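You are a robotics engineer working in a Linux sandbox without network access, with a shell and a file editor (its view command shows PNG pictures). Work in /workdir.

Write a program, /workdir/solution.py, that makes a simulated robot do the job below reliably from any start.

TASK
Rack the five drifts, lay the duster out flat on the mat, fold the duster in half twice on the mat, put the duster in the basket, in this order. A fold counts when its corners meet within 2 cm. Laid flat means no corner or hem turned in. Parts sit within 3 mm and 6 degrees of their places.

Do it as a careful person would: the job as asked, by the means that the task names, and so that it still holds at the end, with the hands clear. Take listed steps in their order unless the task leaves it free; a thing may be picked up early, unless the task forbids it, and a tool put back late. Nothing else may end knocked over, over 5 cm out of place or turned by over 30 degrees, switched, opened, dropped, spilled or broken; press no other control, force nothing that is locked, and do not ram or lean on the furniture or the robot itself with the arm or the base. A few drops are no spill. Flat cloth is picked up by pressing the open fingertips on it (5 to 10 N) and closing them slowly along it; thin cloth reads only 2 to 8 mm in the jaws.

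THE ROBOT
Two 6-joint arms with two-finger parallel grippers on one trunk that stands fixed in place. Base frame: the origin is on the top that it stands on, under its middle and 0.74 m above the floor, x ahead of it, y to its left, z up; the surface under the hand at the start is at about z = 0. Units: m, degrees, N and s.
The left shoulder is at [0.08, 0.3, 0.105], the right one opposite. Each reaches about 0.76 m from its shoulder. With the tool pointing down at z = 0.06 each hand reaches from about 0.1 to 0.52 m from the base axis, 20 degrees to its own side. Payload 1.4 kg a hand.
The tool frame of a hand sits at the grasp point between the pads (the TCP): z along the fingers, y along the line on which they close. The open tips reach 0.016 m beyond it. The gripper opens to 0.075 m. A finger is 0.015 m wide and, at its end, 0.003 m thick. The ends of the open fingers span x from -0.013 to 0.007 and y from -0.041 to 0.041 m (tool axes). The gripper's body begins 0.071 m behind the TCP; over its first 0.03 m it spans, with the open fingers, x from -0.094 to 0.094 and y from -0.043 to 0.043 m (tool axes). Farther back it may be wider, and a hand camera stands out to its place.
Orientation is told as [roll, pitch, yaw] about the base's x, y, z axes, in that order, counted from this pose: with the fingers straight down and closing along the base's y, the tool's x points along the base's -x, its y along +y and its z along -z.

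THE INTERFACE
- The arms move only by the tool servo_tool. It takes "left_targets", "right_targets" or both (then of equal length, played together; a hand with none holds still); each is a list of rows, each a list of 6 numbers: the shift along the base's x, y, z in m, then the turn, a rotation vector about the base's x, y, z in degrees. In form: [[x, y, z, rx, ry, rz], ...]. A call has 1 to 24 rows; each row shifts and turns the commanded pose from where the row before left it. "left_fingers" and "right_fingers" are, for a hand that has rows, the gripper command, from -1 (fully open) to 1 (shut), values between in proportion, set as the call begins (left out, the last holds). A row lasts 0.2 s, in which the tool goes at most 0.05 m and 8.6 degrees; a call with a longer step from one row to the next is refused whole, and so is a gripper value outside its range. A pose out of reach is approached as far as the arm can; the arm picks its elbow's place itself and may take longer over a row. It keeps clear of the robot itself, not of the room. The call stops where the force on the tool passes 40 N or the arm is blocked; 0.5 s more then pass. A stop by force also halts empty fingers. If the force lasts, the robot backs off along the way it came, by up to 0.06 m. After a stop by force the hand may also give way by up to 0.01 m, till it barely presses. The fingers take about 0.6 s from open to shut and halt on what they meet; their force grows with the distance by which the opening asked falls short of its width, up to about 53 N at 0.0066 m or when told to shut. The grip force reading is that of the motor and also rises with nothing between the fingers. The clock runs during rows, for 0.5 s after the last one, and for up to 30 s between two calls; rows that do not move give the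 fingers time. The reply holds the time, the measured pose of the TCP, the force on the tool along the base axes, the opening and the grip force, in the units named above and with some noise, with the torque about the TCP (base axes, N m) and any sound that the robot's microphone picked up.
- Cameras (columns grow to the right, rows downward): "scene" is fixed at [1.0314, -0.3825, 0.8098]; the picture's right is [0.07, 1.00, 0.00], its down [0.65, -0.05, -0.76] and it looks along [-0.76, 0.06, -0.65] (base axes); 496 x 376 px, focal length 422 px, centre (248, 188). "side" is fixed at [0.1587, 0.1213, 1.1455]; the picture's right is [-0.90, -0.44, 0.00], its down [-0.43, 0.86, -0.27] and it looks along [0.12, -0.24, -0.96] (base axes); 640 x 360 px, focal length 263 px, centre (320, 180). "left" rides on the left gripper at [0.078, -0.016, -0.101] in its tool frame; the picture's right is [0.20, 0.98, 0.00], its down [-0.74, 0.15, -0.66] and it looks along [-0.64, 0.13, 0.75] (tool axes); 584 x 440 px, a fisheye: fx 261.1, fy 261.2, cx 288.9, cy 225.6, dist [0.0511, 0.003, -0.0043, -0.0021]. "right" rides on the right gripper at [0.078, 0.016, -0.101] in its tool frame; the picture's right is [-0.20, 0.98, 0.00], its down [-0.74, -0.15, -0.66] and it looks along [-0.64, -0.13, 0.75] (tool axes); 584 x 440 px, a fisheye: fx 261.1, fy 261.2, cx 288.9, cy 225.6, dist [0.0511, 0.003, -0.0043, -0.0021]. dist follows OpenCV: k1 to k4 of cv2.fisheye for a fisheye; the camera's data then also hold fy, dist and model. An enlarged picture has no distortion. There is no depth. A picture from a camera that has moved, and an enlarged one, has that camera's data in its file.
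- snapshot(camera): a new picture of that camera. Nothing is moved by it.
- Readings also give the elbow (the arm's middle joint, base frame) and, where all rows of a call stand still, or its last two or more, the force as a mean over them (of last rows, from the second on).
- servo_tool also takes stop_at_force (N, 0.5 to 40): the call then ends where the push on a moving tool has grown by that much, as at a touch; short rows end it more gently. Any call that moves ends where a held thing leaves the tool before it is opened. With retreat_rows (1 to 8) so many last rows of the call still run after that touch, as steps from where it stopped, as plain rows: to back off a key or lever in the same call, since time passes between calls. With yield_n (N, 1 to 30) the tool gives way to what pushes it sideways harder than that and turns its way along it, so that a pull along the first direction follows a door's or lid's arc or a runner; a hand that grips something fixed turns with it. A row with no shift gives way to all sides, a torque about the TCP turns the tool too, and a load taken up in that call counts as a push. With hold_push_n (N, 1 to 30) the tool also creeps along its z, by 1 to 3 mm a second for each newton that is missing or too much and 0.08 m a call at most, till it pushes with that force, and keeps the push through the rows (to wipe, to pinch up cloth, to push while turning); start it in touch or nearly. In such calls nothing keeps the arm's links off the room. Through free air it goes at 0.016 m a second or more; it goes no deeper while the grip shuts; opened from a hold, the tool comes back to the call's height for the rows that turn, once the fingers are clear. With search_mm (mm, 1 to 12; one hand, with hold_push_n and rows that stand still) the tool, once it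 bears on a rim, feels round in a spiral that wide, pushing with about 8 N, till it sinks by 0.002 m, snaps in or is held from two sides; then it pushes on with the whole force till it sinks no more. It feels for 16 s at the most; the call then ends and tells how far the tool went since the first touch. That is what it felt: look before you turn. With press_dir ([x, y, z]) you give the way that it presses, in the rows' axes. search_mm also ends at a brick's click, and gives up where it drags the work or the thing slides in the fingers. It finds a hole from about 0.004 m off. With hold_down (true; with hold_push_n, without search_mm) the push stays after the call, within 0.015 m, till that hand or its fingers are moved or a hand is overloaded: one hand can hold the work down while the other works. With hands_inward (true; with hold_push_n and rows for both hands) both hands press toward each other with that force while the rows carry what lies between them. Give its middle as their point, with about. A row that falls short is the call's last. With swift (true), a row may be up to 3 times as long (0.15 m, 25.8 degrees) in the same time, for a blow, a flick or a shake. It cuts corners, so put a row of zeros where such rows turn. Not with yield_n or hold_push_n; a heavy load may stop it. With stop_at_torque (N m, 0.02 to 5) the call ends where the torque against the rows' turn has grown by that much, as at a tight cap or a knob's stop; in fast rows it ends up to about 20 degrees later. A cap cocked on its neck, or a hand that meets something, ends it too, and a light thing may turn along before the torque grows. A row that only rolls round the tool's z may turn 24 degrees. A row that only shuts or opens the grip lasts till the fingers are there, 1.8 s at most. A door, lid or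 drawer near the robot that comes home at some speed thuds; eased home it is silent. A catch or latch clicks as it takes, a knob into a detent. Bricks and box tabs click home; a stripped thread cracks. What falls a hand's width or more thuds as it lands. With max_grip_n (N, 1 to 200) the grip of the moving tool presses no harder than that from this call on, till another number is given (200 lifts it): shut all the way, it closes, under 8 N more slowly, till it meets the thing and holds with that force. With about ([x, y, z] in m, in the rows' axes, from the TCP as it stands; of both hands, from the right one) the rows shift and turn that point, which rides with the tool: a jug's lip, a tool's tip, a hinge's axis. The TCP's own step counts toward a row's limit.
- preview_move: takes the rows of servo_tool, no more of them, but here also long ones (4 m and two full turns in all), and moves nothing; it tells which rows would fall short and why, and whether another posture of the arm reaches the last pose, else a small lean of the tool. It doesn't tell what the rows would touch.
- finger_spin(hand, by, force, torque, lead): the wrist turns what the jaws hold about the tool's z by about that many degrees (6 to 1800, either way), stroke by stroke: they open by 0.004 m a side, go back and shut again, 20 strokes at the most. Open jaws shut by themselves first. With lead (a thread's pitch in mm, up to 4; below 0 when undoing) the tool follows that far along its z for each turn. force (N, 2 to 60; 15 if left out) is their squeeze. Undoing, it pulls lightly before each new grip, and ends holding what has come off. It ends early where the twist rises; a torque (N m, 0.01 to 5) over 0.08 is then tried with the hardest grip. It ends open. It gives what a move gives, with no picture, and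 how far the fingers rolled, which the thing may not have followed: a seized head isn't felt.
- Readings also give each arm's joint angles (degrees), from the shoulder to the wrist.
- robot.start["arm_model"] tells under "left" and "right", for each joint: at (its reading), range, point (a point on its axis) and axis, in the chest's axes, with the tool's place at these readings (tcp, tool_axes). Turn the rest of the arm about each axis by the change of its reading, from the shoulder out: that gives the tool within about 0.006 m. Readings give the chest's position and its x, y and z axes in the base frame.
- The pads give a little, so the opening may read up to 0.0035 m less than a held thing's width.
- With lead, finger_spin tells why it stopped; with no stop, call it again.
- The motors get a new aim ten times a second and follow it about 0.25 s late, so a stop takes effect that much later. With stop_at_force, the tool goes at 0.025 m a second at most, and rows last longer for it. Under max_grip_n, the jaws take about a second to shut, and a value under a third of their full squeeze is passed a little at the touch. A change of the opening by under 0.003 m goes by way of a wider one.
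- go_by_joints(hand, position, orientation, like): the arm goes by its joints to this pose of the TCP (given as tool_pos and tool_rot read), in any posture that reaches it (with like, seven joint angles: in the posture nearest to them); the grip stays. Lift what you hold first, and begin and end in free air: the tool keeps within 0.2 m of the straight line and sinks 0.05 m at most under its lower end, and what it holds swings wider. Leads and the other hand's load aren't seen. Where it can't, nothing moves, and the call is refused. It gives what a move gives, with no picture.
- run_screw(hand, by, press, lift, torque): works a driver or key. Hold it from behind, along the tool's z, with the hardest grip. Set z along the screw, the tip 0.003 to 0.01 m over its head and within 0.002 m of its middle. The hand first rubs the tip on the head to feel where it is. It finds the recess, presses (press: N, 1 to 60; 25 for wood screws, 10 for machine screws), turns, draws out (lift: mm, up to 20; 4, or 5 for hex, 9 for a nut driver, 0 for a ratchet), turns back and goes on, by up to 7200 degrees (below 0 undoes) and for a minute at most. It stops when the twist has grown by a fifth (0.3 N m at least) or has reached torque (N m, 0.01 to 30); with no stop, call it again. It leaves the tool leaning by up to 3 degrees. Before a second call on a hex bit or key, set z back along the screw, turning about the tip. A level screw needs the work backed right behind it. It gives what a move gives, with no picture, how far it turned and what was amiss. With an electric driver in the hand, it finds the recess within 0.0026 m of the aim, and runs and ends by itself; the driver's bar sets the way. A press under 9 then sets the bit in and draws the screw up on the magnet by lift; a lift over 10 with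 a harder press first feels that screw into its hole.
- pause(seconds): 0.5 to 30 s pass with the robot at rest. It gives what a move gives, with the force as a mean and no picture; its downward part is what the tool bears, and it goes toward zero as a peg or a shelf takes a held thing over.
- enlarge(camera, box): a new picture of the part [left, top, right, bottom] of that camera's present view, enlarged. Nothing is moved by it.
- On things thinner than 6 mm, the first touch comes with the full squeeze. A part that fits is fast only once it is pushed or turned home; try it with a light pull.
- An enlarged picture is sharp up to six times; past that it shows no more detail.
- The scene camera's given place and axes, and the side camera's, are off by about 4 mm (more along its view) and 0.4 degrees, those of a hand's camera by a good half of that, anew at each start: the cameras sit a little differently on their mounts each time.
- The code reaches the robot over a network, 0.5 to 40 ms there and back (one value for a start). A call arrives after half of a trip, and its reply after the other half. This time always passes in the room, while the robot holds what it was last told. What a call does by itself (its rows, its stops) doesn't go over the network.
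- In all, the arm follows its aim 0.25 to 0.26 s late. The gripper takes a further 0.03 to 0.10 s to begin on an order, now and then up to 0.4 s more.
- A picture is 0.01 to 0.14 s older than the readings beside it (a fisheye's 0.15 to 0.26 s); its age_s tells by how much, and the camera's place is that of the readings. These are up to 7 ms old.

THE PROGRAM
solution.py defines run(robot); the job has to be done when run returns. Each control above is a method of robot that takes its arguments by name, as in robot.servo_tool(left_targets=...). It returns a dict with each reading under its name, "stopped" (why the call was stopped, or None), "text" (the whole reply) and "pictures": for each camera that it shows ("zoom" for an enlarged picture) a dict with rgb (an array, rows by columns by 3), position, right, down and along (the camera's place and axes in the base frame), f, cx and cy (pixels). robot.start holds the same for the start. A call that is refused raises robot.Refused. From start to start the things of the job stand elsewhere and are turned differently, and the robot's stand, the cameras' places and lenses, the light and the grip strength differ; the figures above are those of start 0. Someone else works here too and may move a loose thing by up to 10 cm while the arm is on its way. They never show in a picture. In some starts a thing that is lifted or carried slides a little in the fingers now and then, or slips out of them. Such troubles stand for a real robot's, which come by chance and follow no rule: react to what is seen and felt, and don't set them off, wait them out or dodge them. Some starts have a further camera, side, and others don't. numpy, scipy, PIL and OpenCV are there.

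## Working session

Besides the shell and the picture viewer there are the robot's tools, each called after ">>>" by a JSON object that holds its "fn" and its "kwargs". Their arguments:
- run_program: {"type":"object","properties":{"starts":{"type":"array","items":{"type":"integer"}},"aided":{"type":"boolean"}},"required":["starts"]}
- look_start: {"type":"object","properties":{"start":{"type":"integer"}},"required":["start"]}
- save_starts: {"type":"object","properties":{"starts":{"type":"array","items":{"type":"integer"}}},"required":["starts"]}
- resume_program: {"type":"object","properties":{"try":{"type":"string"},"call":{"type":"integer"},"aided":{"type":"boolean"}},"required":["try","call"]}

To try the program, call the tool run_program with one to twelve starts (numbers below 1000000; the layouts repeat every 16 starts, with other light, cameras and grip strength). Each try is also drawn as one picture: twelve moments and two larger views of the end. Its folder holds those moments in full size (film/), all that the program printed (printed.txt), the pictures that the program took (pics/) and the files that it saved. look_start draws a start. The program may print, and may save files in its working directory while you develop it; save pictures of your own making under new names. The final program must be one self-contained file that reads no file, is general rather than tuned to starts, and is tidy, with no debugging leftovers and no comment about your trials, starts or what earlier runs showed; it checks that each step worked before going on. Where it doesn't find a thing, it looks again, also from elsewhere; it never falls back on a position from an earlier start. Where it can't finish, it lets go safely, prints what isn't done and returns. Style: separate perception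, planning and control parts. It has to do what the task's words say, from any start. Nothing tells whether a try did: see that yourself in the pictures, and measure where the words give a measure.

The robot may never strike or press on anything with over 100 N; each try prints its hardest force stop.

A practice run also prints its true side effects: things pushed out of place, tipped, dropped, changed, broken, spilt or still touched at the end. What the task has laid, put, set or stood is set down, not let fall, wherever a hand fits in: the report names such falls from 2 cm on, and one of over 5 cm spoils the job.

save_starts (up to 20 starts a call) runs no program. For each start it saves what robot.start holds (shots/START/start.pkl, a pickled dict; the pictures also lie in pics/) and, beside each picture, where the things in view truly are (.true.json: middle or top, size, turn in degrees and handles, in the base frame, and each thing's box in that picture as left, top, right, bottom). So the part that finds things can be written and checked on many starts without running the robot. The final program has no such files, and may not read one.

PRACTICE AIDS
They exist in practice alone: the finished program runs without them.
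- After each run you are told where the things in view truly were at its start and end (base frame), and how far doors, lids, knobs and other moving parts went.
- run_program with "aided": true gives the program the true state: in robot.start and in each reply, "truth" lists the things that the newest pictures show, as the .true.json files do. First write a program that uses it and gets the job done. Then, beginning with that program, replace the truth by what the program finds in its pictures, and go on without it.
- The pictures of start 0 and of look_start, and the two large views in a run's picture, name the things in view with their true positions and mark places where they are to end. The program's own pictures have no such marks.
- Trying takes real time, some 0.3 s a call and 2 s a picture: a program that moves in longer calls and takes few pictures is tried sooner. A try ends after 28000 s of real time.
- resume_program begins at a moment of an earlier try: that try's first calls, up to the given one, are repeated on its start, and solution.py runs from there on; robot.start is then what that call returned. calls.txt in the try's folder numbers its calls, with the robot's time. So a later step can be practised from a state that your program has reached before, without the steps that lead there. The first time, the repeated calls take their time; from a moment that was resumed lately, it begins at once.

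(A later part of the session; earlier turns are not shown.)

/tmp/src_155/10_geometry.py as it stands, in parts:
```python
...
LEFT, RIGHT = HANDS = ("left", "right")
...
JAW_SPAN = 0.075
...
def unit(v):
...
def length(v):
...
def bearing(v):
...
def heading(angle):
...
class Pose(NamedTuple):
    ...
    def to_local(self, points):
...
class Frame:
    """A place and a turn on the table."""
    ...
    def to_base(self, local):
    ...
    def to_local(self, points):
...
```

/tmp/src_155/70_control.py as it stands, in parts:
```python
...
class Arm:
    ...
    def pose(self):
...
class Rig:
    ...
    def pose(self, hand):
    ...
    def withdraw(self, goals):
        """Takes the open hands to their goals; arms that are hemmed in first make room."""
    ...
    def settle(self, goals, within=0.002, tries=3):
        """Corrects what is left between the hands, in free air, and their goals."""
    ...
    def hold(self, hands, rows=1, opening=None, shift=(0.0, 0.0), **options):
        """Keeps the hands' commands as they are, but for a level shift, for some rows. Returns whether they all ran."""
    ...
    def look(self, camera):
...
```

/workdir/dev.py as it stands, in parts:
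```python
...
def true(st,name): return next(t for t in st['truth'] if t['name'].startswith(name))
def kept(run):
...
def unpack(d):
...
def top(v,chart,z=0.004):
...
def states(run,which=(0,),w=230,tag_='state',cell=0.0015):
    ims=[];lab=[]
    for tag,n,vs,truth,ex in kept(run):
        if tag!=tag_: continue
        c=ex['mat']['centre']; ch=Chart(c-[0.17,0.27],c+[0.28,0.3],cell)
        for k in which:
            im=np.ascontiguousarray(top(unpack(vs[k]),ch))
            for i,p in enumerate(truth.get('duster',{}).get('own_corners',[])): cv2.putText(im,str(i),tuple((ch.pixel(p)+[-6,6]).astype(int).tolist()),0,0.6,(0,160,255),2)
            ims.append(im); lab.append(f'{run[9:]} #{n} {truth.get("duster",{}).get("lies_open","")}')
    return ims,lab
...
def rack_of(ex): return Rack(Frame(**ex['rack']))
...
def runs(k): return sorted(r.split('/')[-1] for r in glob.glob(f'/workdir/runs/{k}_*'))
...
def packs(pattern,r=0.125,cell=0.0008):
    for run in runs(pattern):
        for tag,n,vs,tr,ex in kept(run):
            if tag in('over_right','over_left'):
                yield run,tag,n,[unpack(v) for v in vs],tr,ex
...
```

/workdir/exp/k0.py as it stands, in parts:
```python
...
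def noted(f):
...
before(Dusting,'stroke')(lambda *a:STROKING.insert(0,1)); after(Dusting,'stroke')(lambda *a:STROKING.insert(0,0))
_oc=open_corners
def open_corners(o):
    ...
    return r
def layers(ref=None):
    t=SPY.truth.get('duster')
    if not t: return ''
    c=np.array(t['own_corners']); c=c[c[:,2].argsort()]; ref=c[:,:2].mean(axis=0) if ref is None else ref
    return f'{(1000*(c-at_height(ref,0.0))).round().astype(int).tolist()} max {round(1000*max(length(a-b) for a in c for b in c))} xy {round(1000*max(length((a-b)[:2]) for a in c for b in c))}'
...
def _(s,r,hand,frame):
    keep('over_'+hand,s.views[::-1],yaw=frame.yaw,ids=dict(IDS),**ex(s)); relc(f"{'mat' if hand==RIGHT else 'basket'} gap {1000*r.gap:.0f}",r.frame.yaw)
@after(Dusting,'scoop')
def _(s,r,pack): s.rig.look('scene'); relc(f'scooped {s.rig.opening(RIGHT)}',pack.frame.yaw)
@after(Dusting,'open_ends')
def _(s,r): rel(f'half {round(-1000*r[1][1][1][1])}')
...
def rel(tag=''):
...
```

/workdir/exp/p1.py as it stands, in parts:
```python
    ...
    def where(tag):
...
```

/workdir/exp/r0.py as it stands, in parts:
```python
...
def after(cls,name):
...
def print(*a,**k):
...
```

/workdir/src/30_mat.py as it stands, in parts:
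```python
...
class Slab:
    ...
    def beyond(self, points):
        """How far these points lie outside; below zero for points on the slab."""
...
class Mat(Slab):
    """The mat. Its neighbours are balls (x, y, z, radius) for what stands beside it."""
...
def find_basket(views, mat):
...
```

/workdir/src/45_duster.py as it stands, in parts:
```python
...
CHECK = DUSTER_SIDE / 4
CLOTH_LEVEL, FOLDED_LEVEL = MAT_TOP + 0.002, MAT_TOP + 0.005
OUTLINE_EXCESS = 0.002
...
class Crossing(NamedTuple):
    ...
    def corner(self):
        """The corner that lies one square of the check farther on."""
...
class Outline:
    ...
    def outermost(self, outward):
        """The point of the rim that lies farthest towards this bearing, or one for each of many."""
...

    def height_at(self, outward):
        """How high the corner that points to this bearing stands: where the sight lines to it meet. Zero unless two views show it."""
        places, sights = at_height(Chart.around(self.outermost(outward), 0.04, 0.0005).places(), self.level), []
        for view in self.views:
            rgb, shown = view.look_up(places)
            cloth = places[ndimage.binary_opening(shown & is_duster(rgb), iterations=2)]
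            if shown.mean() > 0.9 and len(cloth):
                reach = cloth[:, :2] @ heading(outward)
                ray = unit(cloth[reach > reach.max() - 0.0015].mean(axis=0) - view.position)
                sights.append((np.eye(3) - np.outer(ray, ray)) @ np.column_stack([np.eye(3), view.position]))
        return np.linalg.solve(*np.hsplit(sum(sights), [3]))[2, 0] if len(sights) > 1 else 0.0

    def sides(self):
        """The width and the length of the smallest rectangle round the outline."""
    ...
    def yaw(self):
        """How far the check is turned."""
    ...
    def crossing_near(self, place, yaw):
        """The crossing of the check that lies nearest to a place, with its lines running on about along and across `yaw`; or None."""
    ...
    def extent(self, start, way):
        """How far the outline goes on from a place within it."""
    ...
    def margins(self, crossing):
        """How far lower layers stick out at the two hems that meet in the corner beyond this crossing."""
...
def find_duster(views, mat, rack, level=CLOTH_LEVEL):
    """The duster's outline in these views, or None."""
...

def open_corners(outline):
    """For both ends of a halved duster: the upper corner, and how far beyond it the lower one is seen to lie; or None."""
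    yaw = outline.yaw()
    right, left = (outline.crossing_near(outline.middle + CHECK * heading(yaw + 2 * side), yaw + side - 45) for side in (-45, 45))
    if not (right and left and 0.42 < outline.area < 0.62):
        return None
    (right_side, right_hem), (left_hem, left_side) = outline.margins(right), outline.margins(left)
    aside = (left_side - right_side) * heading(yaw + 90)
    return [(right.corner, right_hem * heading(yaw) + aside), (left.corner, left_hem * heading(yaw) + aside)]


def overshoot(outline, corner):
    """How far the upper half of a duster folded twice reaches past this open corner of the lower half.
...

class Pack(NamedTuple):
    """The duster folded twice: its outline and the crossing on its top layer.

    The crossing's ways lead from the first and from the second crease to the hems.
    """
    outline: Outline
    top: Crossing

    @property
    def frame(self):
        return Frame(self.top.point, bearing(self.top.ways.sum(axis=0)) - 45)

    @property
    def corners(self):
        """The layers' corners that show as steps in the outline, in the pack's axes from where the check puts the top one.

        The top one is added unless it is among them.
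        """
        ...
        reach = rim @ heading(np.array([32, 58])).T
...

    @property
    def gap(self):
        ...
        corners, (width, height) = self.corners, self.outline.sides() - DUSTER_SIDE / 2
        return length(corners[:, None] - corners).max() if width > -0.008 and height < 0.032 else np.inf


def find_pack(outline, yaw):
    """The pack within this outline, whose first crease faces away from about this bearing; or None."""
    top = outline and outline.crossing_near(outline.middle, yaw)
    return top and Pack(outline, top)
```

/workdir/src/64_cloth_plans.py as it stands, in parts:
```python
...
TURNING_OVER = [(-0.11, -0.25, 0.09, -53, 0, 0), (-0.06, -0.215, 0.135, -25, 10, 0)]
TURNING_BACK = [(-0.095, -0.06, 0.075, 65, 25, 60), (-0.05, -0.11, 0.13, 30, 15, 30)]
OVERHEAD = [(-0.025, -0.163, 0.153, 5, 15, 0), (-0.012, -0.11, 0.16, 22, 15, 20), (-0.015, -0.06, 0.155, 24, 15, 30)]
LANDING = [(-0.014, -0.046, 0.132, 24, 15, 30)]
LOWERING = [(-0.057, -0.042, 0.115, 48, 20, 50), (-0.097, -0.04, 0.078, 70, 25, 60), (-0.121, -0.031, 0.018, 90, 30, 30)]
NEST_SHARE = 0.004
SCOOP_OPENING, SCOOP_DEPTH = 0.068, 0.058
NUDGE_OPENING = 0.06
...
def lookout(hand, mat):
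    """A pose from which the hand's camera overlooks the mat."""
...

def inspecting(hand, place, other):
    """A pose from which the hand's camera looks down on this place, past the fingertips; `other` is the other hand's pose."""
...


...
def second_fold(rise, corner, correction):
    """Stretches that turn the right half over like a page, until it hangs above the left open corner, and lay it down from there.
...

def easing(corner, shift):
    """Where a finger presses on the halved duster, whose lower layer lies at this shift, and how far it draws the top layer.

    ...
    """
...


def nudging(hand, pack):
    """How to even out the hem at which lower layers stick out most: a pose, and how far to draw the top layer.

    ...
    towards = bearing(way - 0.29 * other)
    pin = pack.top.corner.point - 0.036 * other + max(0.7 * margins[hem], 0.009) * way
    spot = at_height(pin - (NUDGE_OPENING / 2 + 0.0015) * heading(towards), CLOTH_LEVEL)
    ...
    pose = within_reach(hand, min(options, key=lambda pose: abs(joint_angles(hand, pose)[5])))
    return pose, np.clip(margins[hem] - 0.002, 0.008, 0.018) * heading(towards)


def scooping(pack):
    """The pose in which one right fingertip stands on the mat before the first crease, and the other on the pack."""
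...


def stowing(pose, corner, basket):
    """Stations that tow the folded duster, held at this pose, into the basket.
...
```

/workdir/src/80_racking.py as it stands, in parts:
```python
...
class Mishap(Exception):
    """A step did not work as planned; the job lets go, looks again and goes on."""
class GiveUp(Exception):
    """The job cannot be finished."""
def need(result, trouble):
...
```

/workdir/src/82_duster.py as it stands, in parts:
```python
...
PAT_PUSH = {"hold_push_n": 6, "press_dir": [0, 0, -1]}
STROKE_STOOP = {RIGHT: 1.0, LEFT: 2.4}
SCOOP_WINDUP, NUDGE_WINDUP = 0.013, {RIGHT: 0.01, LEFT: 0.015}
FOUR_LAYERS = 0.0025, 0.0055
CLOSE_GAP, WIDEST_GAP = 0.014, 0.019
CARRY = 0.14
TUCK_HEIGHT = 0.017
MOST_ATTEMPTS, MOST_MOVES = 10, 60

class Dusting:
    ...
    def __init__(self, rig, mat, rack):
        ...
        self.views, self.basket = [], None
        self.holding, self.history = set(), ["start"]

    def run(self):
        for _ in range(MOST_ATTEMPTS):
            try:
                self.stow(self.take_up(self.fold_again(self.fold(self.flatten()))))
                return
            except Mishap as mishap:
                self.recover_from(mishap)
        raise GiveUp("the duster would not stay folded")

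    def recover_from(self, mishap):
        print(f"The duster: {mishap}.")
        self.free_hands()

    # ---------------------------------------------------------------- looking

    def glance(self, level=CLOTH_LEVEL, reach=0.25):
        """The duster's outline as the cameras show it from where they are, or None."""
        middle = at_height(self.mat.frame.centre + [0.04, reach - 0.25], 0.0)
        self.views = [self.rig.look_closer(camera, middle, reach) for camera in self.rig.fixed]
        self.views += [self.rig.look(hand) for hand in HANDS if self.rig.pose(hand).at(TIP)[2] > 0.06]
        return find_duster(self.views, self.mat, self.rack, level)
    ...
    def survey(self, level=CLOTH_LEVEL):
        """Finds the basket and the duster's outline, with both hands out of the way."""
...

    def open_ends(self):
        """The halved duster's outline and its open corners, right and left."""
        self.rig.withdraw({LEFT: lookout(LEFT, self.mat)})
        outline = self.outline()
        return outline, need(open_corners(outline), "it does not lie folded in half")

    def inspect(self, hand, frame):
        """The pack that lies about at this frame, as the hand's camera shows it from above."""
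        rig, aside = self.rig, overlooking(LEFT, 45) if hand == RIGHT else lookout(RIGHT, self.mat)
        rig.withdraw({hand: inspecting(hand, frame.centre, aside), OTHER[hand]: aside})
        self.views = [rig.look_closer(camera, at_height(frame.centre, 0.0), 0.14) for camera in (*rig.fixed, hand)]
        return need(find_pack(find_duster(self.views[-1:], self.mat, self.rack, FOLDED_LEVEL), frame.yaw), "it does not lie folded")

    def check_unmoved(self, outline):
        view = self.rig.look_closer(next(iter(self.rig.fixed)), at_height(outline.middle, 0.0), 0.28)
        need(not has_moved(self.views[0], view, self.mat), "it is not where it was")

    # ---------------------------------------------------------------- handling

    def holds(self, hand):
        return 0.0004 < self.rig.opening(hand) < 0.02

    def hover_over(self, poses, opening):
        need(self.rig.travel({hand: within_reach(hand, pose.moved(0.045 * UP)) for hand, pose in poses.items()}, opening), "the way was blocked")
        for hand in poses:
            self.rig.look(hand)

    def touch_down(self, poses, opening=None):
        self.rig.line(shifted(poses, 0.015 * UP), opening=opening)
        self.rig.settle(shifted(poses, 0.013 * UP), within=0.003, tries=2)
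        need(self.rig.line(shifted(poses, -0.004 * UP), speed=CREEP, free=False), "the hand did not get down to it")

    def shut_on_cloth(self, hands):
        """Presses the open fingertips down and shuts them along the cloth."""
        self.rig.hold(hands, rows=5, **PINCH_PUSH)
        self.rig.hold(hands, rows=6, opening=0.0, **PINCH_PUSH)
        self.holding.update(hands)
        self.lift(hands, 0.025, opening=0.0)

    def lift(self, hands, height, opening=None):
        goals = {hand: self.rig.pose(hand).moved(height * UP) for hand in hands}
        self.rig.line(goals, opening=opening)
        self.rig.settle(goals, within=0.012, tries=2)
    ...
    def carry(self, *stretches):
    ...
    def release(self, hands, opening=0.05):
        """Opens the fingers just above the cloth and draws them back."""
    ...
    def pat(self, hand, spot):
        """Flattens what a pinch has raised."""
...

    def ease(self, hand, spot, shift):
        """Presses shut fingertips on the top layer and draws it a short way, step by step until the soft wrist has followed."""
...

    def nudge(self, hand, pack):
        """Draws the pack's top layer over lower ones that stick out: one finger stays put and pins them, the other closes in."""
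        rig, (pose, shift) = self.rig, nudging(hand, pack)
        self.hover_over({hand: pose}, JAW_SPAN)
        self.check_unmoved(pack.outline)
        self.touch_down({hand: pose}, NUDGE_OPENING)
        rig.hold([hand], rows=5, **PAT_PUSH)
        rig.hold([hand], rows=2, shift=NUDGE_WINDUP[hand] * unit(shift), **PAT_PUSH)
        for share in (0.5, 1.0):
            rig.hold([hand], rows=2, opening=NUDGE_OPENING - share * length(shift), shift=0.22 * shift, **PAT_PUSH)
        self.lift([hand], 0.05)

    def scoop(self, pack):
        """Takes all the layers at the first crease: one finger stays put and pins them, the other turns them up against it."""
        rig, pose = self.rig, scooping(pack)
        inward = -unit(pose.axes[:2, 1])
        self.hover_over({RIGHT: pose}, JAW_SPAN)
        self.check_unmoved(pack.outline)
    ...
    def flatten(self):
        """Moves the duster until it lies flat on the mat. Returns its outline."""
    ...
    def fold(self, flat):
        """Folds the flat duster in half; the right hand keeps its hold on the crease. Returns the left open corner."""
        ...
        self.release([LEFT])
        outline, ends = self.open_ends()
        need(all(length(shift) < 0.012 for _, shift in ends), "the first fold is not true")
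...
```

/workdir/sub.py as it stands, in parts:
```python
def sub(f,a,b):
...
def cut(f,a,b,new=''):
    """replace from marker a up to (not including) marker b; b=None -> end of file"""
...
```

View /workdir/my/m.png

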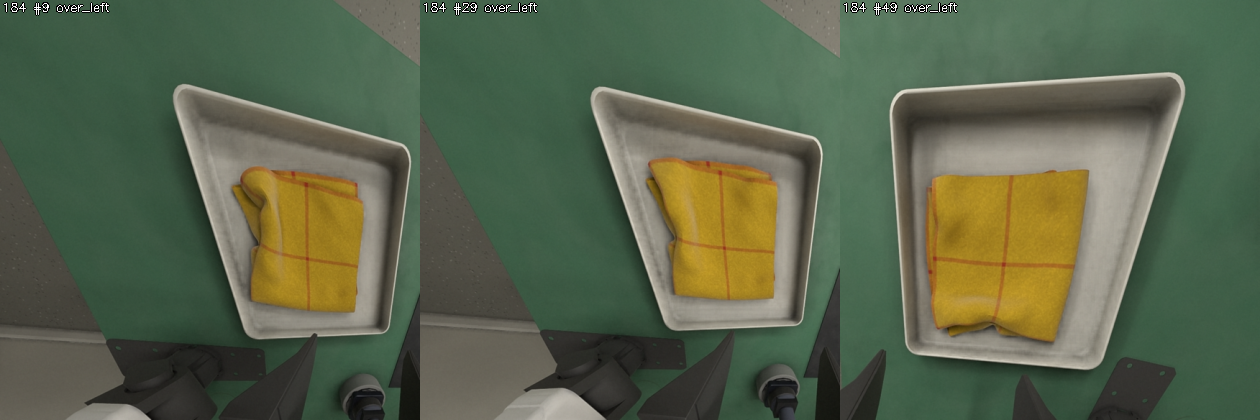

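```bash
cd /workdir && cat > /tmp/q3.py <<'E'
from dev import *
f=lambda v:str(np.round(1000*np.array(v)).astype(int).tolist()).replace(' ','')
for run in runs(sys.argv[1]):
  last=None; K=kept(run); ids=next((ex['ids'] for t,n,v,tr,ex in K if t=='over_right'),None)
  if not ids: continue
  for tag,n,vs,tr,ex in K:
    first=tag!=last
    if tag!='tip': last=tag
    if 'duster' not in tr or tag not in('fold','over_right','fold_again') or not(first or tag=='fold_again'): continue
    mat=Mat(Frame(**ex['mat'])); T=Frame(np.array(tr['mat']['top'][:2]),0.0); c=mat.frame.to_base(T.to_local(np.array(tr['duster']['own_corners'])[:,:2])); P={k:c[i] for k,i in ids.items()}
    views=[unpack(v) for v in vs]
    if tag=='fold':
        o=find_duster(views,mat,rack_of(ex)); e=o and open_corners(o)
        if not e: continue
        up,sh=e[1]; corner=Frame(up.point+sh/2,bearing(-up.inward)-45); sil=o.outermost(corner.yaw+45)
        print(run,'half cross',f(corner.centre-P['A']),'sil',f(sil-P['A']),'B',f(P['B']-P['A']),'yaw',round(corner.yaw),round(o.yaw()),'true',round(bearing(P['A']-P['D'])-90))
    elif tag=='fold_again':
        o=find_duster(views,mat,rack_of(ex),FOLDED_LEVEL); 
        if o.area>0.4: continue
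        print('    laid D est err',f(corner.to_base(overshoot(o,corner)+[0.011,-0.01])-P['D']),'sil20',f(o.outermost(corner.yaw+25)-P['A']),'sil70',f(o.outermost(corner.yaw+65)-P['A']),'C',f(P['C']-P['A']),'D',f(P['D']-P['A']))
    else:
        p=find_pack(find_duster(views[:1],mat,rack_of(ex),FOLDED_LEVEL),ex['yaw'])
        print('    pack',f(Frame(p.top.corner.point,p.frame.yaw).to_base(p.corners)-P['A']),'C',f(P['C']-P['A']),'D',f(P['D']-P['A']))
E
(python3 - 155 < /tmp/q3.py > /tmp/q3a.txt 2>&1 &) ; python3 - 158 < /tmp/q3.py; sleep 2; cat /tmp/q3a.txt
```

```text
158_start179 half cross [7,-4] sil [-1,2] B [4,-8] yaw 1 -1 true 0
    laid D est err [2,8] sil20 [3,15] sil70 [0,18] C [2,18] D [8,-8]
    laid D est err [3,9] sil20 [9,9] sil70 [6,12] C [8,13] D [14,-12]
    pack [[18,-8],[9,12],[8,13]] C [8,13] D [14,-13]
158_start180 half cross [4,-3] sil [-2,1] B [-3,-12] yaw 0 -1 true 0
    laid D est err [-1,3] sil20 [17,-22] sil70 [-1,8] C [-1,8] D [18,-20]
    pack [[19,-22],[19,-20],[3,5],[-1,10]] C [1,9] D [19,-20]
158_start181 half cross [1,-3] sil [-1,0] B [1,-2] yaw 0 -1 true -1
    laid D est err [-3,-4] sil20 [15,-9] sil70 [-6,13] C [-4,13] D [13,-6]
    pack [[14,-8],[12,-5],[-2,12],[-3,13]] C [-3,12] D [15,-6]
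158_start182 half cross [4,-1] sil [-1,-1] B [1,0] yaw 1 1 true 0
    laid D est err [-5,1] sil20 [8,-5] sil70 [-7,13] C [-3,12] D [8,-2]
    laid D est err [13,-2] sil20 [13,-10] sil70 [-5,8] C [-1,8] D [13,-7]
    pack [[14,-10],[11,-7],[1,5],[-2,8]] C [-1,8] D [14,-7]
    laid D est err [-1,2] sil20 [11,-4] sil70 [1,10] C [4,9] D [12,1]
    pack [[11,-1],[2,9]] C [4,9] D [12,1]
158_start183 half cross [0,0] sil [-1,1] B [3,-1] yaw 1 0 true 0
    laid D est err [14,-5] sil20 [4,-4] sil70 [-1,1] C [-22,-6] D [0,-2]
    pack [[20,-5],[19,-4]] C [-29,-9] D [16,-6]
158_start184 half cross [2,-4] sil [1,-4] B [2,-8] yaw -1 -1 true -1
    laid D est err [7,-2] sil20 [9,-13] sil70 [-5,9] C [-2,8] D [7,-12]
    pack [[9,-12],[0,6],[-2,7]] C [-1,8] D [8,-12]
158_start185 half cross [35,-11] sil [33,-19] B [35,-15] yaw -1 -3 true 5
    laid D est err [6,-4] sil20 [33,0] sil70 [30,3] C [31,2] D [44,-29]
    laid D est err [5,-4] sil20 [29,8] sil70 [26,11] C [27,10] D [40,-19]
    pack [[43,-24],[41,-19],[30,8],[29,9]] C [28,10] D [42,-20]
158_start186 half cross [2,-3] sil [-1,0] B [-7,-15] yaw 1 -1 true -1
    laid D est err [-1,14] sil20 [11,-23] sil70 [-10,10] C [-5,8] D [3,-23]
    pack [[18,-26],[4,13],[3,14]] C [2,12] D [2,-23]
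158_start187 half cross [2,-5] sil [-1,0] B [1,-5] yaw 1 0 true 1
    laid D est err [-1,12] sil20 [1,19] sil70 [0,21] C [-1,20] D [15,-12]
    pack [[16,-11],[15,-9],[1,19],[0,21]] C [-1,20] D [15,-11]
158_start188 half cross [1,-5] sil [-3,1] B [-10,-11] yaw 4 6 true 1
    laid D est err [13,-4] sil20 [0,-1] sil70 [-18,17] C [-14,15] D [14,-34]
    laid D est err [13,1] sil20 [0,-1] sil70 [-32,41] C [-32,41] D [0,-4]
    pack [[0,-3],[-2,-2]] C [-30,41] D [1,-5]
158_start190 half cross [2,-4] sil [-3,-1] B [1,-2] yaw 1 1 true 0
    laid D est err [1,4] sil20 [0,0] sil70 [-12,7] C [0,-3] D [7,-15]
    pack [[9,-18],[0,-2],[-1,-1],[-12,7]] C [0,-3] D [9,-15]
158_start191 half cross [0,-1] sil [-1,1] B [1,-2] yaw 3 3 true 1
    laid D est err [3,-3] sil20 [17,-20] sil70 [-5,5] C [-4,5] D [16,-18]
    laid D est err [3,-1] sil20 [10,-17] sil70 [-2,1] C [-4,0] D [9,-15]
    pack [[12,-17],[10,-15],[0,-2],[-2,0]] C [-3,0] D [11,-15]
155_start167 half cross [5,-3] sil [0,0] B [4,-3] yaw 4 4 true 2
    laid D est err [6,7] sil20 [8,-13] sil70 [-13,9] C [6,-11] D [16,-31]
    laid D est err [3,9] sil20 [0,9] sil70 [-1,11] C [-2,11] D [6,-10]
    laid D est err [6,9] sil20 [2,8] sil70 [-1,11] C [0,10] D [6,-10]
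    pack [[11,-13],[3,8],[0,10]] C [2,10] D [7,-10]
155_start168 half cross [1,-3] sil [-3,0] B [-2,-2] yaw 1 -1 true -2
    laid D est err [5,3] sil20 [12,-24] sil70 [-18,9] C [-1,-2] D [13,-23]
    laid D est err [1,6] sil20 [0,0] sil70 [-3,3] C [-1,3] D [5,-10]
    laid D est err [3,5] sil20 [2,0] sil70 [-3,5] C [0,4] D [6,-11]
    pack [[9,-9],[3,3],[0,6],[-16,13]] C [1,4] D [7,-10]
155_start169 half cross [0,1] sil [3,-2] B [2,0] yaw -1 -3 true -3
    laid D est err [10,-2] sil20 [15,-22] sil70 [-5,5] C [-1,-14] D [14,-14]
    laid D est err [2,-3] sil20 [7,-8] sil70 [-11,19] C [-8,18] D [6,-4]
    pack [[-5,1],[-17,20],[-21,25]] C [-8,18] D [6,-4]
155_start170 half cross [-2,-1] sil [1,-1] B [0,-3] yaw -1 -2 true -2
    laid D est err [0,-2] sil20 [8,-10] sil70 [-8,6] C [-4,4] D [8,-9]
    pack [[9,-10],[0,0],[-5,6]] C [-4,4] D [8,-9]
155_start171 half cross [1,-2] sil [-2,1] B [0,-2] yaw 3 3 true 1
    laid D est err [6,1] sil20 [15,-18] sil70 [-12,10] C [2,1] D [14,-16]
    pack [[19,-17],[16,-14],[4,-2],[1,1],[-8,9],[-9,10]] C [2,0] D [14,-16]
155_start173 half cross [-1,-1] sil [-3,2] B [1,-4] yaw 0 -1 true -1
    laid D est err [1,0] sil20 [10,-7] sil70 [-9,17] C [-5,17] D [10,-2]
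    pack [[13,-1],[12,0],[-4,15],[-6,18]] C [-5,17] D [11,-1]
155_start174 half cross [1,-3] sil [-1,0] B [-1,-1] yaw 1 0 true 0
    laid D est err [0,-1] sil20 [6,-9] sil70 [-16,14] C [5,-7] D [14,-22]
    laid D est err [1,-1] sil20 [9,-6] sil70 [-6,15] C [-6,15] D [6,1]
    laid D est err [2,1] sil20 [6,-9] sil70 [-10,14] C [-10,13] D [3,-3]
    pack [[6,-6],[3,-3],[-9,12],[-10,13]] C [-10,13] D [5,-4]
155_start176 half cross [-2,-1] sil [0,0] B [0,1] yaw 1 1 true 0
    laid D est err [1,-4] sil20 [13,-17] sil70 [-9,9] C [0,-1] D [13,-15]
    laid D est err [1,-3] sil20 [6,-5] sil70 [-8,13] C [-6,13] D [5,-2]
    pack [[7,-3],[6,-2],[-4,10],[-6,13]] C [-6,12] D [6,-2]
155_start177 half cross [2,-1] sil [-1,2] B [2,-2] yaw 0 -1 true -1
    laid D est err [-3,3] sil20 [21,-24] sil70 [-21,16] C [8,-5] D [21,-23]
    laid D est err [-3,5] sil20 [12,-5] sil70 [0,10] C [2,11] D [12,-5]
    laid D est err [0,7] sil20 [16,-11] sil70 [3,7] C [5,6] D [15,-10]
    pack [[18,-10],[16,-8],[7,4],[4,7],[-20,16],[-23,19]] C [5,6] D [16,-10]
155_start178 half cross [4,-4] sil [-2,0] B [2,-6] yaw 1 0 true -2
    laid D est err [7,8] sil20 [7,-8] sil70 [-8,7] C [5,-6] D [7,-33]
    laid D est err [7,6] sil20 [4,10] sil70 [1,13] C [2,13] D [7,-17]
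    pack [[20,-25],[7,8],[4,12]] C [4,12] D [11,-17]
```

```bash
cd /workdir && cp -r src /tmp/src_161 && cat sub.py && python3 - <<'E'
from sub import *
P='src/45_duster.py'; C='src/64_cloth_plans.py'; J='src/82_duster.py'
import re
def between(f,a,b,new):
    s=open(f).read(); i=s.index(a); j=s.index(b,i) if b else len(s); open(f,'w').write(s[:i]+new+s[j:])
between(P,'def open_corners','class Pack','''def layer_shift(outline):
    """How far the lower layer of a halved duster is seen to lie from the upper one; infinite unless it is halved."""
    yaw = outline.yaw()
    right, left = (outline.crossing_near(outline.middle + CHECK * heading(yaw + 2 * side), yaw + side - 45) for side in (-45, 45))
    if not (right and left and 0.47 < outline.area < 0.56):
        return np.inf
    (right_side, right_hem), (left_hem, left_side) = outline.margins(right), outline.margins(left)
    return np.hypot(0.7 * max(right_hem, left_hem), left_side - right_side)


def open_corner(outline):
    """The left open corner of a halved duster, as a frame along its sides."""
    yaw = outline.yaw()
    return Frame(outline.outermost(yaw + 45), yaw)


def overshoot(outline, corner):
    """How much too far the upper half of a duster folded twice reaches past this open corner of the lower half.

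    Of its layers one should just stick out at either hem. Where neither does, the check tells how far they fall short.
    """
    rim = corner.to_local(outline.rim)
    reach = rim[length(rim) < length(rim).min() + 0.035].max(axis=0)
    crossing = outline.crossing_near(corner.to_base([-CHECK, -CHECK]), corner.yaw)
    short = corner.to_local(crossing.corner.point) - [0.009, -0.012] if crossing else 2 * (corner.to_local(outline.middle) + CHECK)
    return np.where(reach > 0.004, reach - [0.009, 0.005], np.minimum(short, [-0.005, 0.0]))


''')
sub(P,'''        return length(corners[:, None] - corners).max() if width > -0.008 and height < 0.032 else np.inf
''','''        return length(corners[:, None] - corners).max() if width > -0.008 and height < 0.032 else np.inf

    @property
    def setback(self):
        """How far the lower half sticks out at the first crease, and so falls short at the hem, where it is hidden."""
        onward, aside = self.top.ways
        return self.outline.extent(self.top.point + 0.6 * CHECK * aside, -onward) - CHECK - OUTLINE_EXCESS

    def gap_to(self, point):
        """How far its corners lie from a hidden one."""
        return length(Frame(self.top.corner.point, self.frame.yaw).to_base(self.corners) - point).max()
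''')
between(C,'def easing','def nudging','')
sub(C,'NEST_SHARE = 0.004\n','')
sub(C,'max(0.7 * margins[hem], 0.009) * way','(margins[hem] - 0.005) * way')
sub(C,'np.clip(margins[hem] - 0.002, 0.008, 0.018)','np.clip(margins[hem] + 0.001, 0.01, 0.018)')
sub(J,'SCOOP_WINDUP, NUDGE_WINDUP = 0.013, {RIGHT: 0.01, LEFT: 0.015}','SCOOP_WINDUP, NUDGE_WINDUP = 0.013, 0.01')
sub(J,'CLOSE_GAP, WIDEST_GAP = 0.014, 0.019','CLOSE_GAP, WIDEST_GAP = 0.0135, 0.0175')
sub(J,'MOST_ATTEMPTS, MOST_MOVES = 10, 60','MOST_ATTEMPTS, MOST_PACKS, MOST_MOVES = 14, 5, 60')
between(J,'    def run(self):','    def recover_from','''    def run(self):
        for _ in range(MOST_ATTEMPTS):
            self.flaws = []
            try:
                self.stow(self.take_up(self.fold_again(self.fold(self.flatten()))))
            except Mishap as mishap:
                self.recover_from(mishap)
                continue
            if self.flaws:
                raise GiveUp(f"the duster is in the basket, but {self.flaws[-1]}")
            return
        raise GiveUp("the duster would not stay folded")

    def insist(self, condition, flaw):
        """Has the duster folded anew unless the condition holds; after many foldings the flaw is only noted."""
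        need(condition or self.history.count("second fold") >= MOST_PACKS, flaw)
        if not condition:
            self.flaws.append(flaw)

''')
sub(J,'self.holding, self.history = set(), ["start"]','self.holding, self.history, self.flaws = set(), ["start"], []')
between(J,'    def open_ends','    def inspect','')
between(J,'    def ease','    def scoop','''    def nudge(self, hand, pack):
        """Draws the pack's top layer over lower ones that stick out: one finger pins them, the other closes in.

        On the mat the hand goes along with that finger; on the basket's smooth floor this would only push the whole pack.
        """
        rig, (pose, shift) = self.rig, nudging(hand, pack)
        on_mat = self.mat.beyond(pack.outline.middle) < 0
        self.hover_over({hand: pose}, JAW_SPAN)
        self.check_unmoved(pack.outline)
        self.touch_down({hand: pose}, NUDGE_OPENING)
        rig.hold([hand], rows=5, **PAT_PUSH)
        rig.hold([hand], rows=2, shift=on_mat * NUDGE_WINDUP * unit(shift), **PAT_PUSH)
        for share in (0.5, 1.0):
            rig.hold([hand], rows=2, opening=NUDGE_OPENING - share * length(shift), shift=on_mat * 0.22 * shift, **PAT_PUSH)
        self.lift([hand], 0.05)

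''')
between(J,'        outline, ends = self.open_ends()',None,'''        self.rig.withdraw({LEFT: lookout(LEFT, self.mat)})
        outline = self.outline()
        need(layer_shift(outline) < 0.0075, "the first fold is not true")
        need(max(map(outline.height_at, (-45, 45))) < TUCK_HEIGHT, "a corner is tucked in")
        return open_corner(outline)

    def fold_again(self, corner):
        """Turns the right half over onto the left one, and lays it down anew until their corners meet. Returns the pack."""
        self.history.append("second fold")
        correction = np.zeros(2)
        for rise in (TURNING_OVER, TURNING_BACK, TURNING_BACK):
            for stations in second_fold(rise, corner, correction):
                self.carry(stations)
                self.rig.look(RIGHT)
                self.rig.settle(stations[-1], within=0.004, tries=1)
            miss = overshoot(self.outline(FOLDED_LEVEL), corner)
            if length(miss) < 0.0075:
                break
            correction -= np.clip(0.65 * miss, -0.012, 0.012)
        self.release([RIGHT], 0.02)
        self.pat(RIGHT, corner.to_base([-0.02, -0.018]))
        pack = self.square_up(RIGHT, Frame(corner.to_base([-CHECK, -CHECK]), corner.yaw))
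        self.insist(pack.gap_to(corner.centre) < 0.02, "its halves do not lie on each other")
        return pack

    def square_up(self, hand, frame):
        """Evens out the layers of the pack that lies about at this frame, and makes sure that it is true. Returns it."""
        pack = self.inspect(hand, frame)
        for most in (CLOSE_GAP, WIDEST_GAP - 0.001, WIDEST_GAP):
            if most < pack.gap < 0.045 and pack.outline.margins(pack.top).max() > 0.006:
                self.nudge(hand, pack)
                pack = self.inspect(hand, pack.frame)
        self.insist(pack.gap < WIDEST_GAP, "its corners do not meet")
        return pack

    def take_up(self, pack):
        """Takes hold of the pack. Returns it as it lay at that time."""
        for _ in range(3):
            try:
                self.scoop(pack)
                return pack
            except Mishap as mishap:
                self.recover_from(mishap)
            pack = self.square_up(RIGHT, Frame(self.survey(FOLDED_LEVEL).middle, pack.frame.yaw))
        raise Mishap("it could not be picked up folded")

    def stow(self, pack):
        """Tows the pack into the basket and makes sure that it is still true."""
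        rig, grip = self.rig, self.rig.pose(RIGHT)
        basket = need(find_basket(list(map(rig.look, (*rig.fixed, LEFT))), self.mat), "the basket was lost from sight")
        self.carry(stowing(grip, pack.top.corner.point, basket))
        turned = bearing(rig.pose(RIGHT).axes[:, 1]) - bearing(grip.axes[:, 1])
        self.release([RIGHT], 0.025)
        pack = self.square_up(LEFT, Frame(basket.frame.centre, pack.frame.yaw + turned))
        need(basket.beyond(pack.outline.rim).max() < 0.01, "it does not lie in the basket")
        self.insist(pack.setback < 0.0095, "its halves have slid apart")
''')
K='exp/k0.py'
between(K,'_oc=open_corners','def layers','''_ls=layer_shift
def layer_shift(o):
    r=_ls(o); rel(f'half {1000*r:.0f}'); return r
''')
between(K,"@after(Dusting,'open_ends')",'IDS={}','')
sub(K,"gap {1000*r.gap:.0f}","gap {1000*r.gap:.0f} sb {1000*r.setback:.0f}")
E
./mk && python3 lint.py u; cat exp/m1.py; grep -n "laid" runs/158_*/log.txt | head -0
python3 - <<'E'
from dev import *
f=lambda v:str(np.round(1000*np.array(v)).astype(int).tolist()).replace(' ','')
for run in runs('158'):
  last=None; K=kept(run); ids=next((ex['ids'] for t,n,v,tr,ex in K if t=='over_right'),None)
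  for tag,n,vs,tr,ex in K:
    first=tag!=last
    if tag!='tip': last=tag
    if 'duster' not in tr or tag not in('fold','fold_again') or not(first or tag=='fold_again'): continue
    mat=Mat(Frame(**ex['mat'])); c=np.array(tr['duster']['own_corners'])[:,:2]; P={k:c[i] for k,i in ids.items()}; views=[unpack(v) for v in vs]
    if tag=='fold':
        o=find_duster(views,mat,rack_of(ex)); corner=open_corner(o); print(run,round(1000*min(layer_shift(o),1)),f([o.height_at(-45),o.height_at(45)]))
    else: print('   ',f(overshoot(find_duster(views,mat,rack_of(ex),FOLDED_LEVEL),corner)),'B',f(P['B']-P['A']),'C',f(P['C']-P['A']),'D',f(P['D']-P['A']))
E
```

```text
def sub(f,a,b):
    s=open(f).read(); assert s.count(a)==1,(f,s.count(a),a); open(f,'w').write(s.replace(a,b))
def cut(f,a,b,new=''):
    """replace from marker a up to (not including) marker b; b=None -> end of file"""
    s=open(f).read(); i=s.index(a); j=len(s) if b is None else s.index(b,i); open(f,'w').write(s[:i]+new+s[j:])
unused ['on_level']
def main(robot): real_run(robot)
@before(Dusting,'survey')
def _(s,*a):
    if SPY.t>900 and PHASE[0]=='state': raise GiveUp('time')
158_start179 6 [15,8]
    [5,11] B [-11,7] C [2,18] D [8,-8]
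    [10,6] B [-12,8] C [8,13] D [14,-12]
158_start180 1000 [0,13]
158_start180 5 [13,4]
    [8,7] B [-14,-1] C [-1,8] D [18,-20]
158_start181 3 [9,6]
    [3,10] B [-13,11] C [-4,13] D [13,-6]
158_start182 3 [0,6]
    [0,9] B [-16,13] C [-3,12] D [8,-2]
    [4,9] B [-17,13] C [-1,8] D [13,-7]
    [3,9] B [-11,13] C [4,9] D [12,1]
158_start183 2 [6,8]
    [-3,-1] B [3,-1] C [-22,-6] D [0,-2]
158_start184 2 [12,7]
    [0,8] B [2,-6] C [-2,8] D [7,-12]
158_start185 9 [4,4]
    [6,16] B [33,-7] C [31,2] D [44,-29]
    [1,23] B [33,-7] C [27,10] D [40,-19]
158_start186 4 [6,9]
    [2,9] B [-27,4] C [-5,8] D [3,-23]
158_start187 6 [6,5]
    [7,13] B [-18,10] C [-1,20] D [15,-12]
158_start188 9 [0,4]
    [-2,13] B [-28,12] C [-14,15] D [14,-34]
    [-5,24] B [-30,12] C [-32,41] D [0,-4]
158_start190 2 [9,5]
    [3,3] B [-11,8] C [0,-3] D [7,-15]
158_start191 2 [0,4]
    [8,2] B [1,-1] C [-4,5] D [16,-18]
    [2,-7] B [-1,-1] C [-4,0] D [9,-15]
```

```bash
cd /workdir && grep -n -B2 -A6 "on_level" src/*.py | head -30; python3 - <<'E'
from sub import *
import re
P='src/45_duster.py'; C='src/64_cloth_plans.py'
sub(P,'''    def height_at(self, outward):''','''    def reach(self, corner):
        """How far the rim reaches along both axes of a frame that lies at one of its corners."""
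        rim = corner.to_local(self.rim)
        return rim[length(rim) < length(rim).min() + 0.035].max(axis=0)

    def height_at(self, outward):''')
sub(P,'''    return Frame(outline.outermost(yaw + 45), yaw)
''','''    tip = Frame(outline.outermost(yaw + 45), yaw)
    return Frame(tip.to_base(outline.reach(tip).clip(0.0, 0.006)), yaw)
''')
sub(P,'''    rim = corner.to_local(outline.rim)
    reach = rim[length(rim) < length(rim).min() + 0.035].max(axis=0)
    crossing = outline.crossing_near(corner.to_base([-CHECK, -CHECK]), corner.yaw)
''','''    reach, crossing = outline.reach(corner), outline.crossing_near(corner.to_base([-CHECK, -CHECK]), corner.yaw)
''')
sub(P,'reach > 0.004, reach - [0.009, 0.005], np.minimum(short, [-0.005, 0.0])','reach > 0.003, reach - [0.007, 0.005], np.minimum(short, [-0.004, -0.001])')
sub(P,'- [0.009, -0.012] if','- [0.008, -0.014] if')
s=open(C).read().split('\n')
for i,l in enumerate(s):
    m=re.match(r'(TURNING_OVER|TURNING_BACK|OVERHEAD|LANDING|LOWERING) = (.*)',l)
    if m: s[i]=f'{m[1]} = '+str([(round(p[0]-0.002,3),round(p[1]-0.005,3),*p[2:]) for p in eval(m[2])]); print(s[i])
open(C,'w').write('\n'.join(s))
E
python3 - <<'E'
from dev import *
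f=lambda v:str(np.round(1000*np.array(v)).astype(int).tolist()).replace(' ','')
for run in runs('158'):
  last=None; K=kept(run); ids=next((ex['ids'] for t,n,v,tr,ex in K if t=='over_right'),None)
  for tag,n,vs,tr,ex in K:
    first=tag!=last
    if tag!='tip': last=tag
    if 'duster' not in tr or tag not in('fold','fold_again') or not(first or tag=='fold_again'): continue
    mat=Mat(Frame(**ex['mat'])); c=mat.frame.to_base(np.array(tr['duster']['own_corners'])[:,:2]-tr['mat']['top'][:2]); P={k:c[i] for k,i in ids.items()}; views=[unpack(v) for v in vs]
    if tag=='fold':
        o=find_duster(views,mat,rack_of(ex)); corner=open_corner(o); print(run,f(corner.centre-P['A']))
    else: print('   ',f(overshoot(find_duster(views,mat,rack_of(ex),FOLDED_LEVEL),corner)),'B',f(P['B']-P['A']),'C',f(P['C']-P['A']),'D',f(P['D']-P['A']))
E
sed -i 's/SPY.t>900/SPY.t>950/' exp/m1.py; ./mk r0 g0 k0 w0 m1
```

```text
src/20_views.py-100-        return np.concatenate([unit(flat) * np.sin(angle), np.cos(angle)], axis=-1) @ self.axes.T
src/20_views.py-101-
src/20_views.py:102:    def on_level(self, pixels, z):
src/20_views.py-103-        """Where the rays through these pixels meet the level z."""
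src/20_views.py-104-        return meet_level(self.position, self.rays(pixels), z)
src/20_views.py-105-
src/20_views.py-106-    def look_up(self, points):
src/20_views.py-107-        """The colours at these points, and whether the picture shows them."""
src/20_views.py-108-        pixels = self.project(points)
TURNING_OVER = [(-0.112, -0.255, 0.09, -53, 0, 0), (-0.062, -0.22, 0.135, -25, 10, 0)]
TURNING_BACK = [(-0.097, -0.065, 0.075, 65, 25, 60), (-0.052, -0.115, 0.13, 30, 15, 30)]
OVERHEAD = [(-0.027, -0.168, 0.153, 5, 15, 0), (-0.014, -0.115, 0.16, 22, 15, 20), (-0.017, -0.065, 0.155, 24, 15, 30)]
LANDING = [(-0.016, -0.051, 0.132, 24, 15, 30)]
LOWERING = [(-0.059, -0.047, 0.115, 48, 20, 50), (-0.099, -0.045, 0.078, 70, 25, 60), (-0.123, -0.036, 0.018, 90, 30, 30)]
158_start179 [6,2]
    [1,10] B [-11,7] C [2,18] D [8,-8]
    [6,5] B [-12,8] C [8,13] D [14,-12]
158_start180 [-72,263]
158_start180 [4,1]
    [6,4] B [-14,-1] C [-1,8] D [18,-20]
158_start181 [2,0]
    [5,7] B [-13,11] C [-4,13] D [13,-6]
158_start182 [4,1]
    [-2,7] B [-16,13] C [-3,12] D [8,-2]
    [2,7] B [-17,13] C [-1,8] D [13,-7]
    [1,7] B [-11,13] C [4,9] D [12,1]
158_start183 [4,2]
    [-3,-1] B [3,-1] C [-22,-6] D [0,-2]
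158_start184 [5,0]
    [-1,4] B [2,-6] C [-2,8] D [7,-12]
158_start185 [39,-13]
    [2,10] B [33,-7] C [31,2] D [44,-29]
    [-3,17] B [33,-7] C [27,10] D [40,-19]
158_start186 [4,1]
    [1,7] B [-27,4] C [-5,8] D [3,-23]
158_start187 [2,0]
    [6,13] B [-18,10] C [-1,20] D [15,-12]
158_start188 [1,4]
    [-2,10] B [-28,12] C [-14,15] D [14,-34]
    [-4,26] B [-30,12] C [-32,41] D [0,-4]
158_start190 [3,-1]
    [-1,2] B [-11,8] C [0,-3] D [7,-15]
158_start191 [2,3]
    [7,0] B [1,-1] C [-4,5] D [16,-18]
    [1,-7] B [-1,-1] C [-4,0] D [9,-15]
```

```bash
cd /workdir && python3 - <<'E'
from sub import *
import re
P='src/45_duster.py'; C='src/64_cloth_plans.py'
sub(P,'reach - [0.007, 0.005], np.minimum(short, [-0.004, -0.001])','reach - [0.004, 0.005], np.minimum(short, -0.001)')
sub(P,'- [0.008, -0.014] if','- [0.006, -0.015] if')
cut('src/20_views.py','    def on_level','    def look_up')
s=open(C).read().split('\n')
for i,l in enumerate(s):
    m=re.match(r'(TURNING_OVER|TURNING_BACK|OVERHEAD|LANDING|LOWERING) = (.*)',l)
    if m: s[i]=f'{m[1]} = '+str([(round(p[0]-0.002,3),*p[1:]) for p in eval(m[2])])
open(C,'w').write('\n'.join(s))
E
grep -l on_level exp/devlib.py exp/r0.py exp/g0.py exp/k0.py; ./mk r0 g0 k0 w0 m1
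```

```text
(no output)
```

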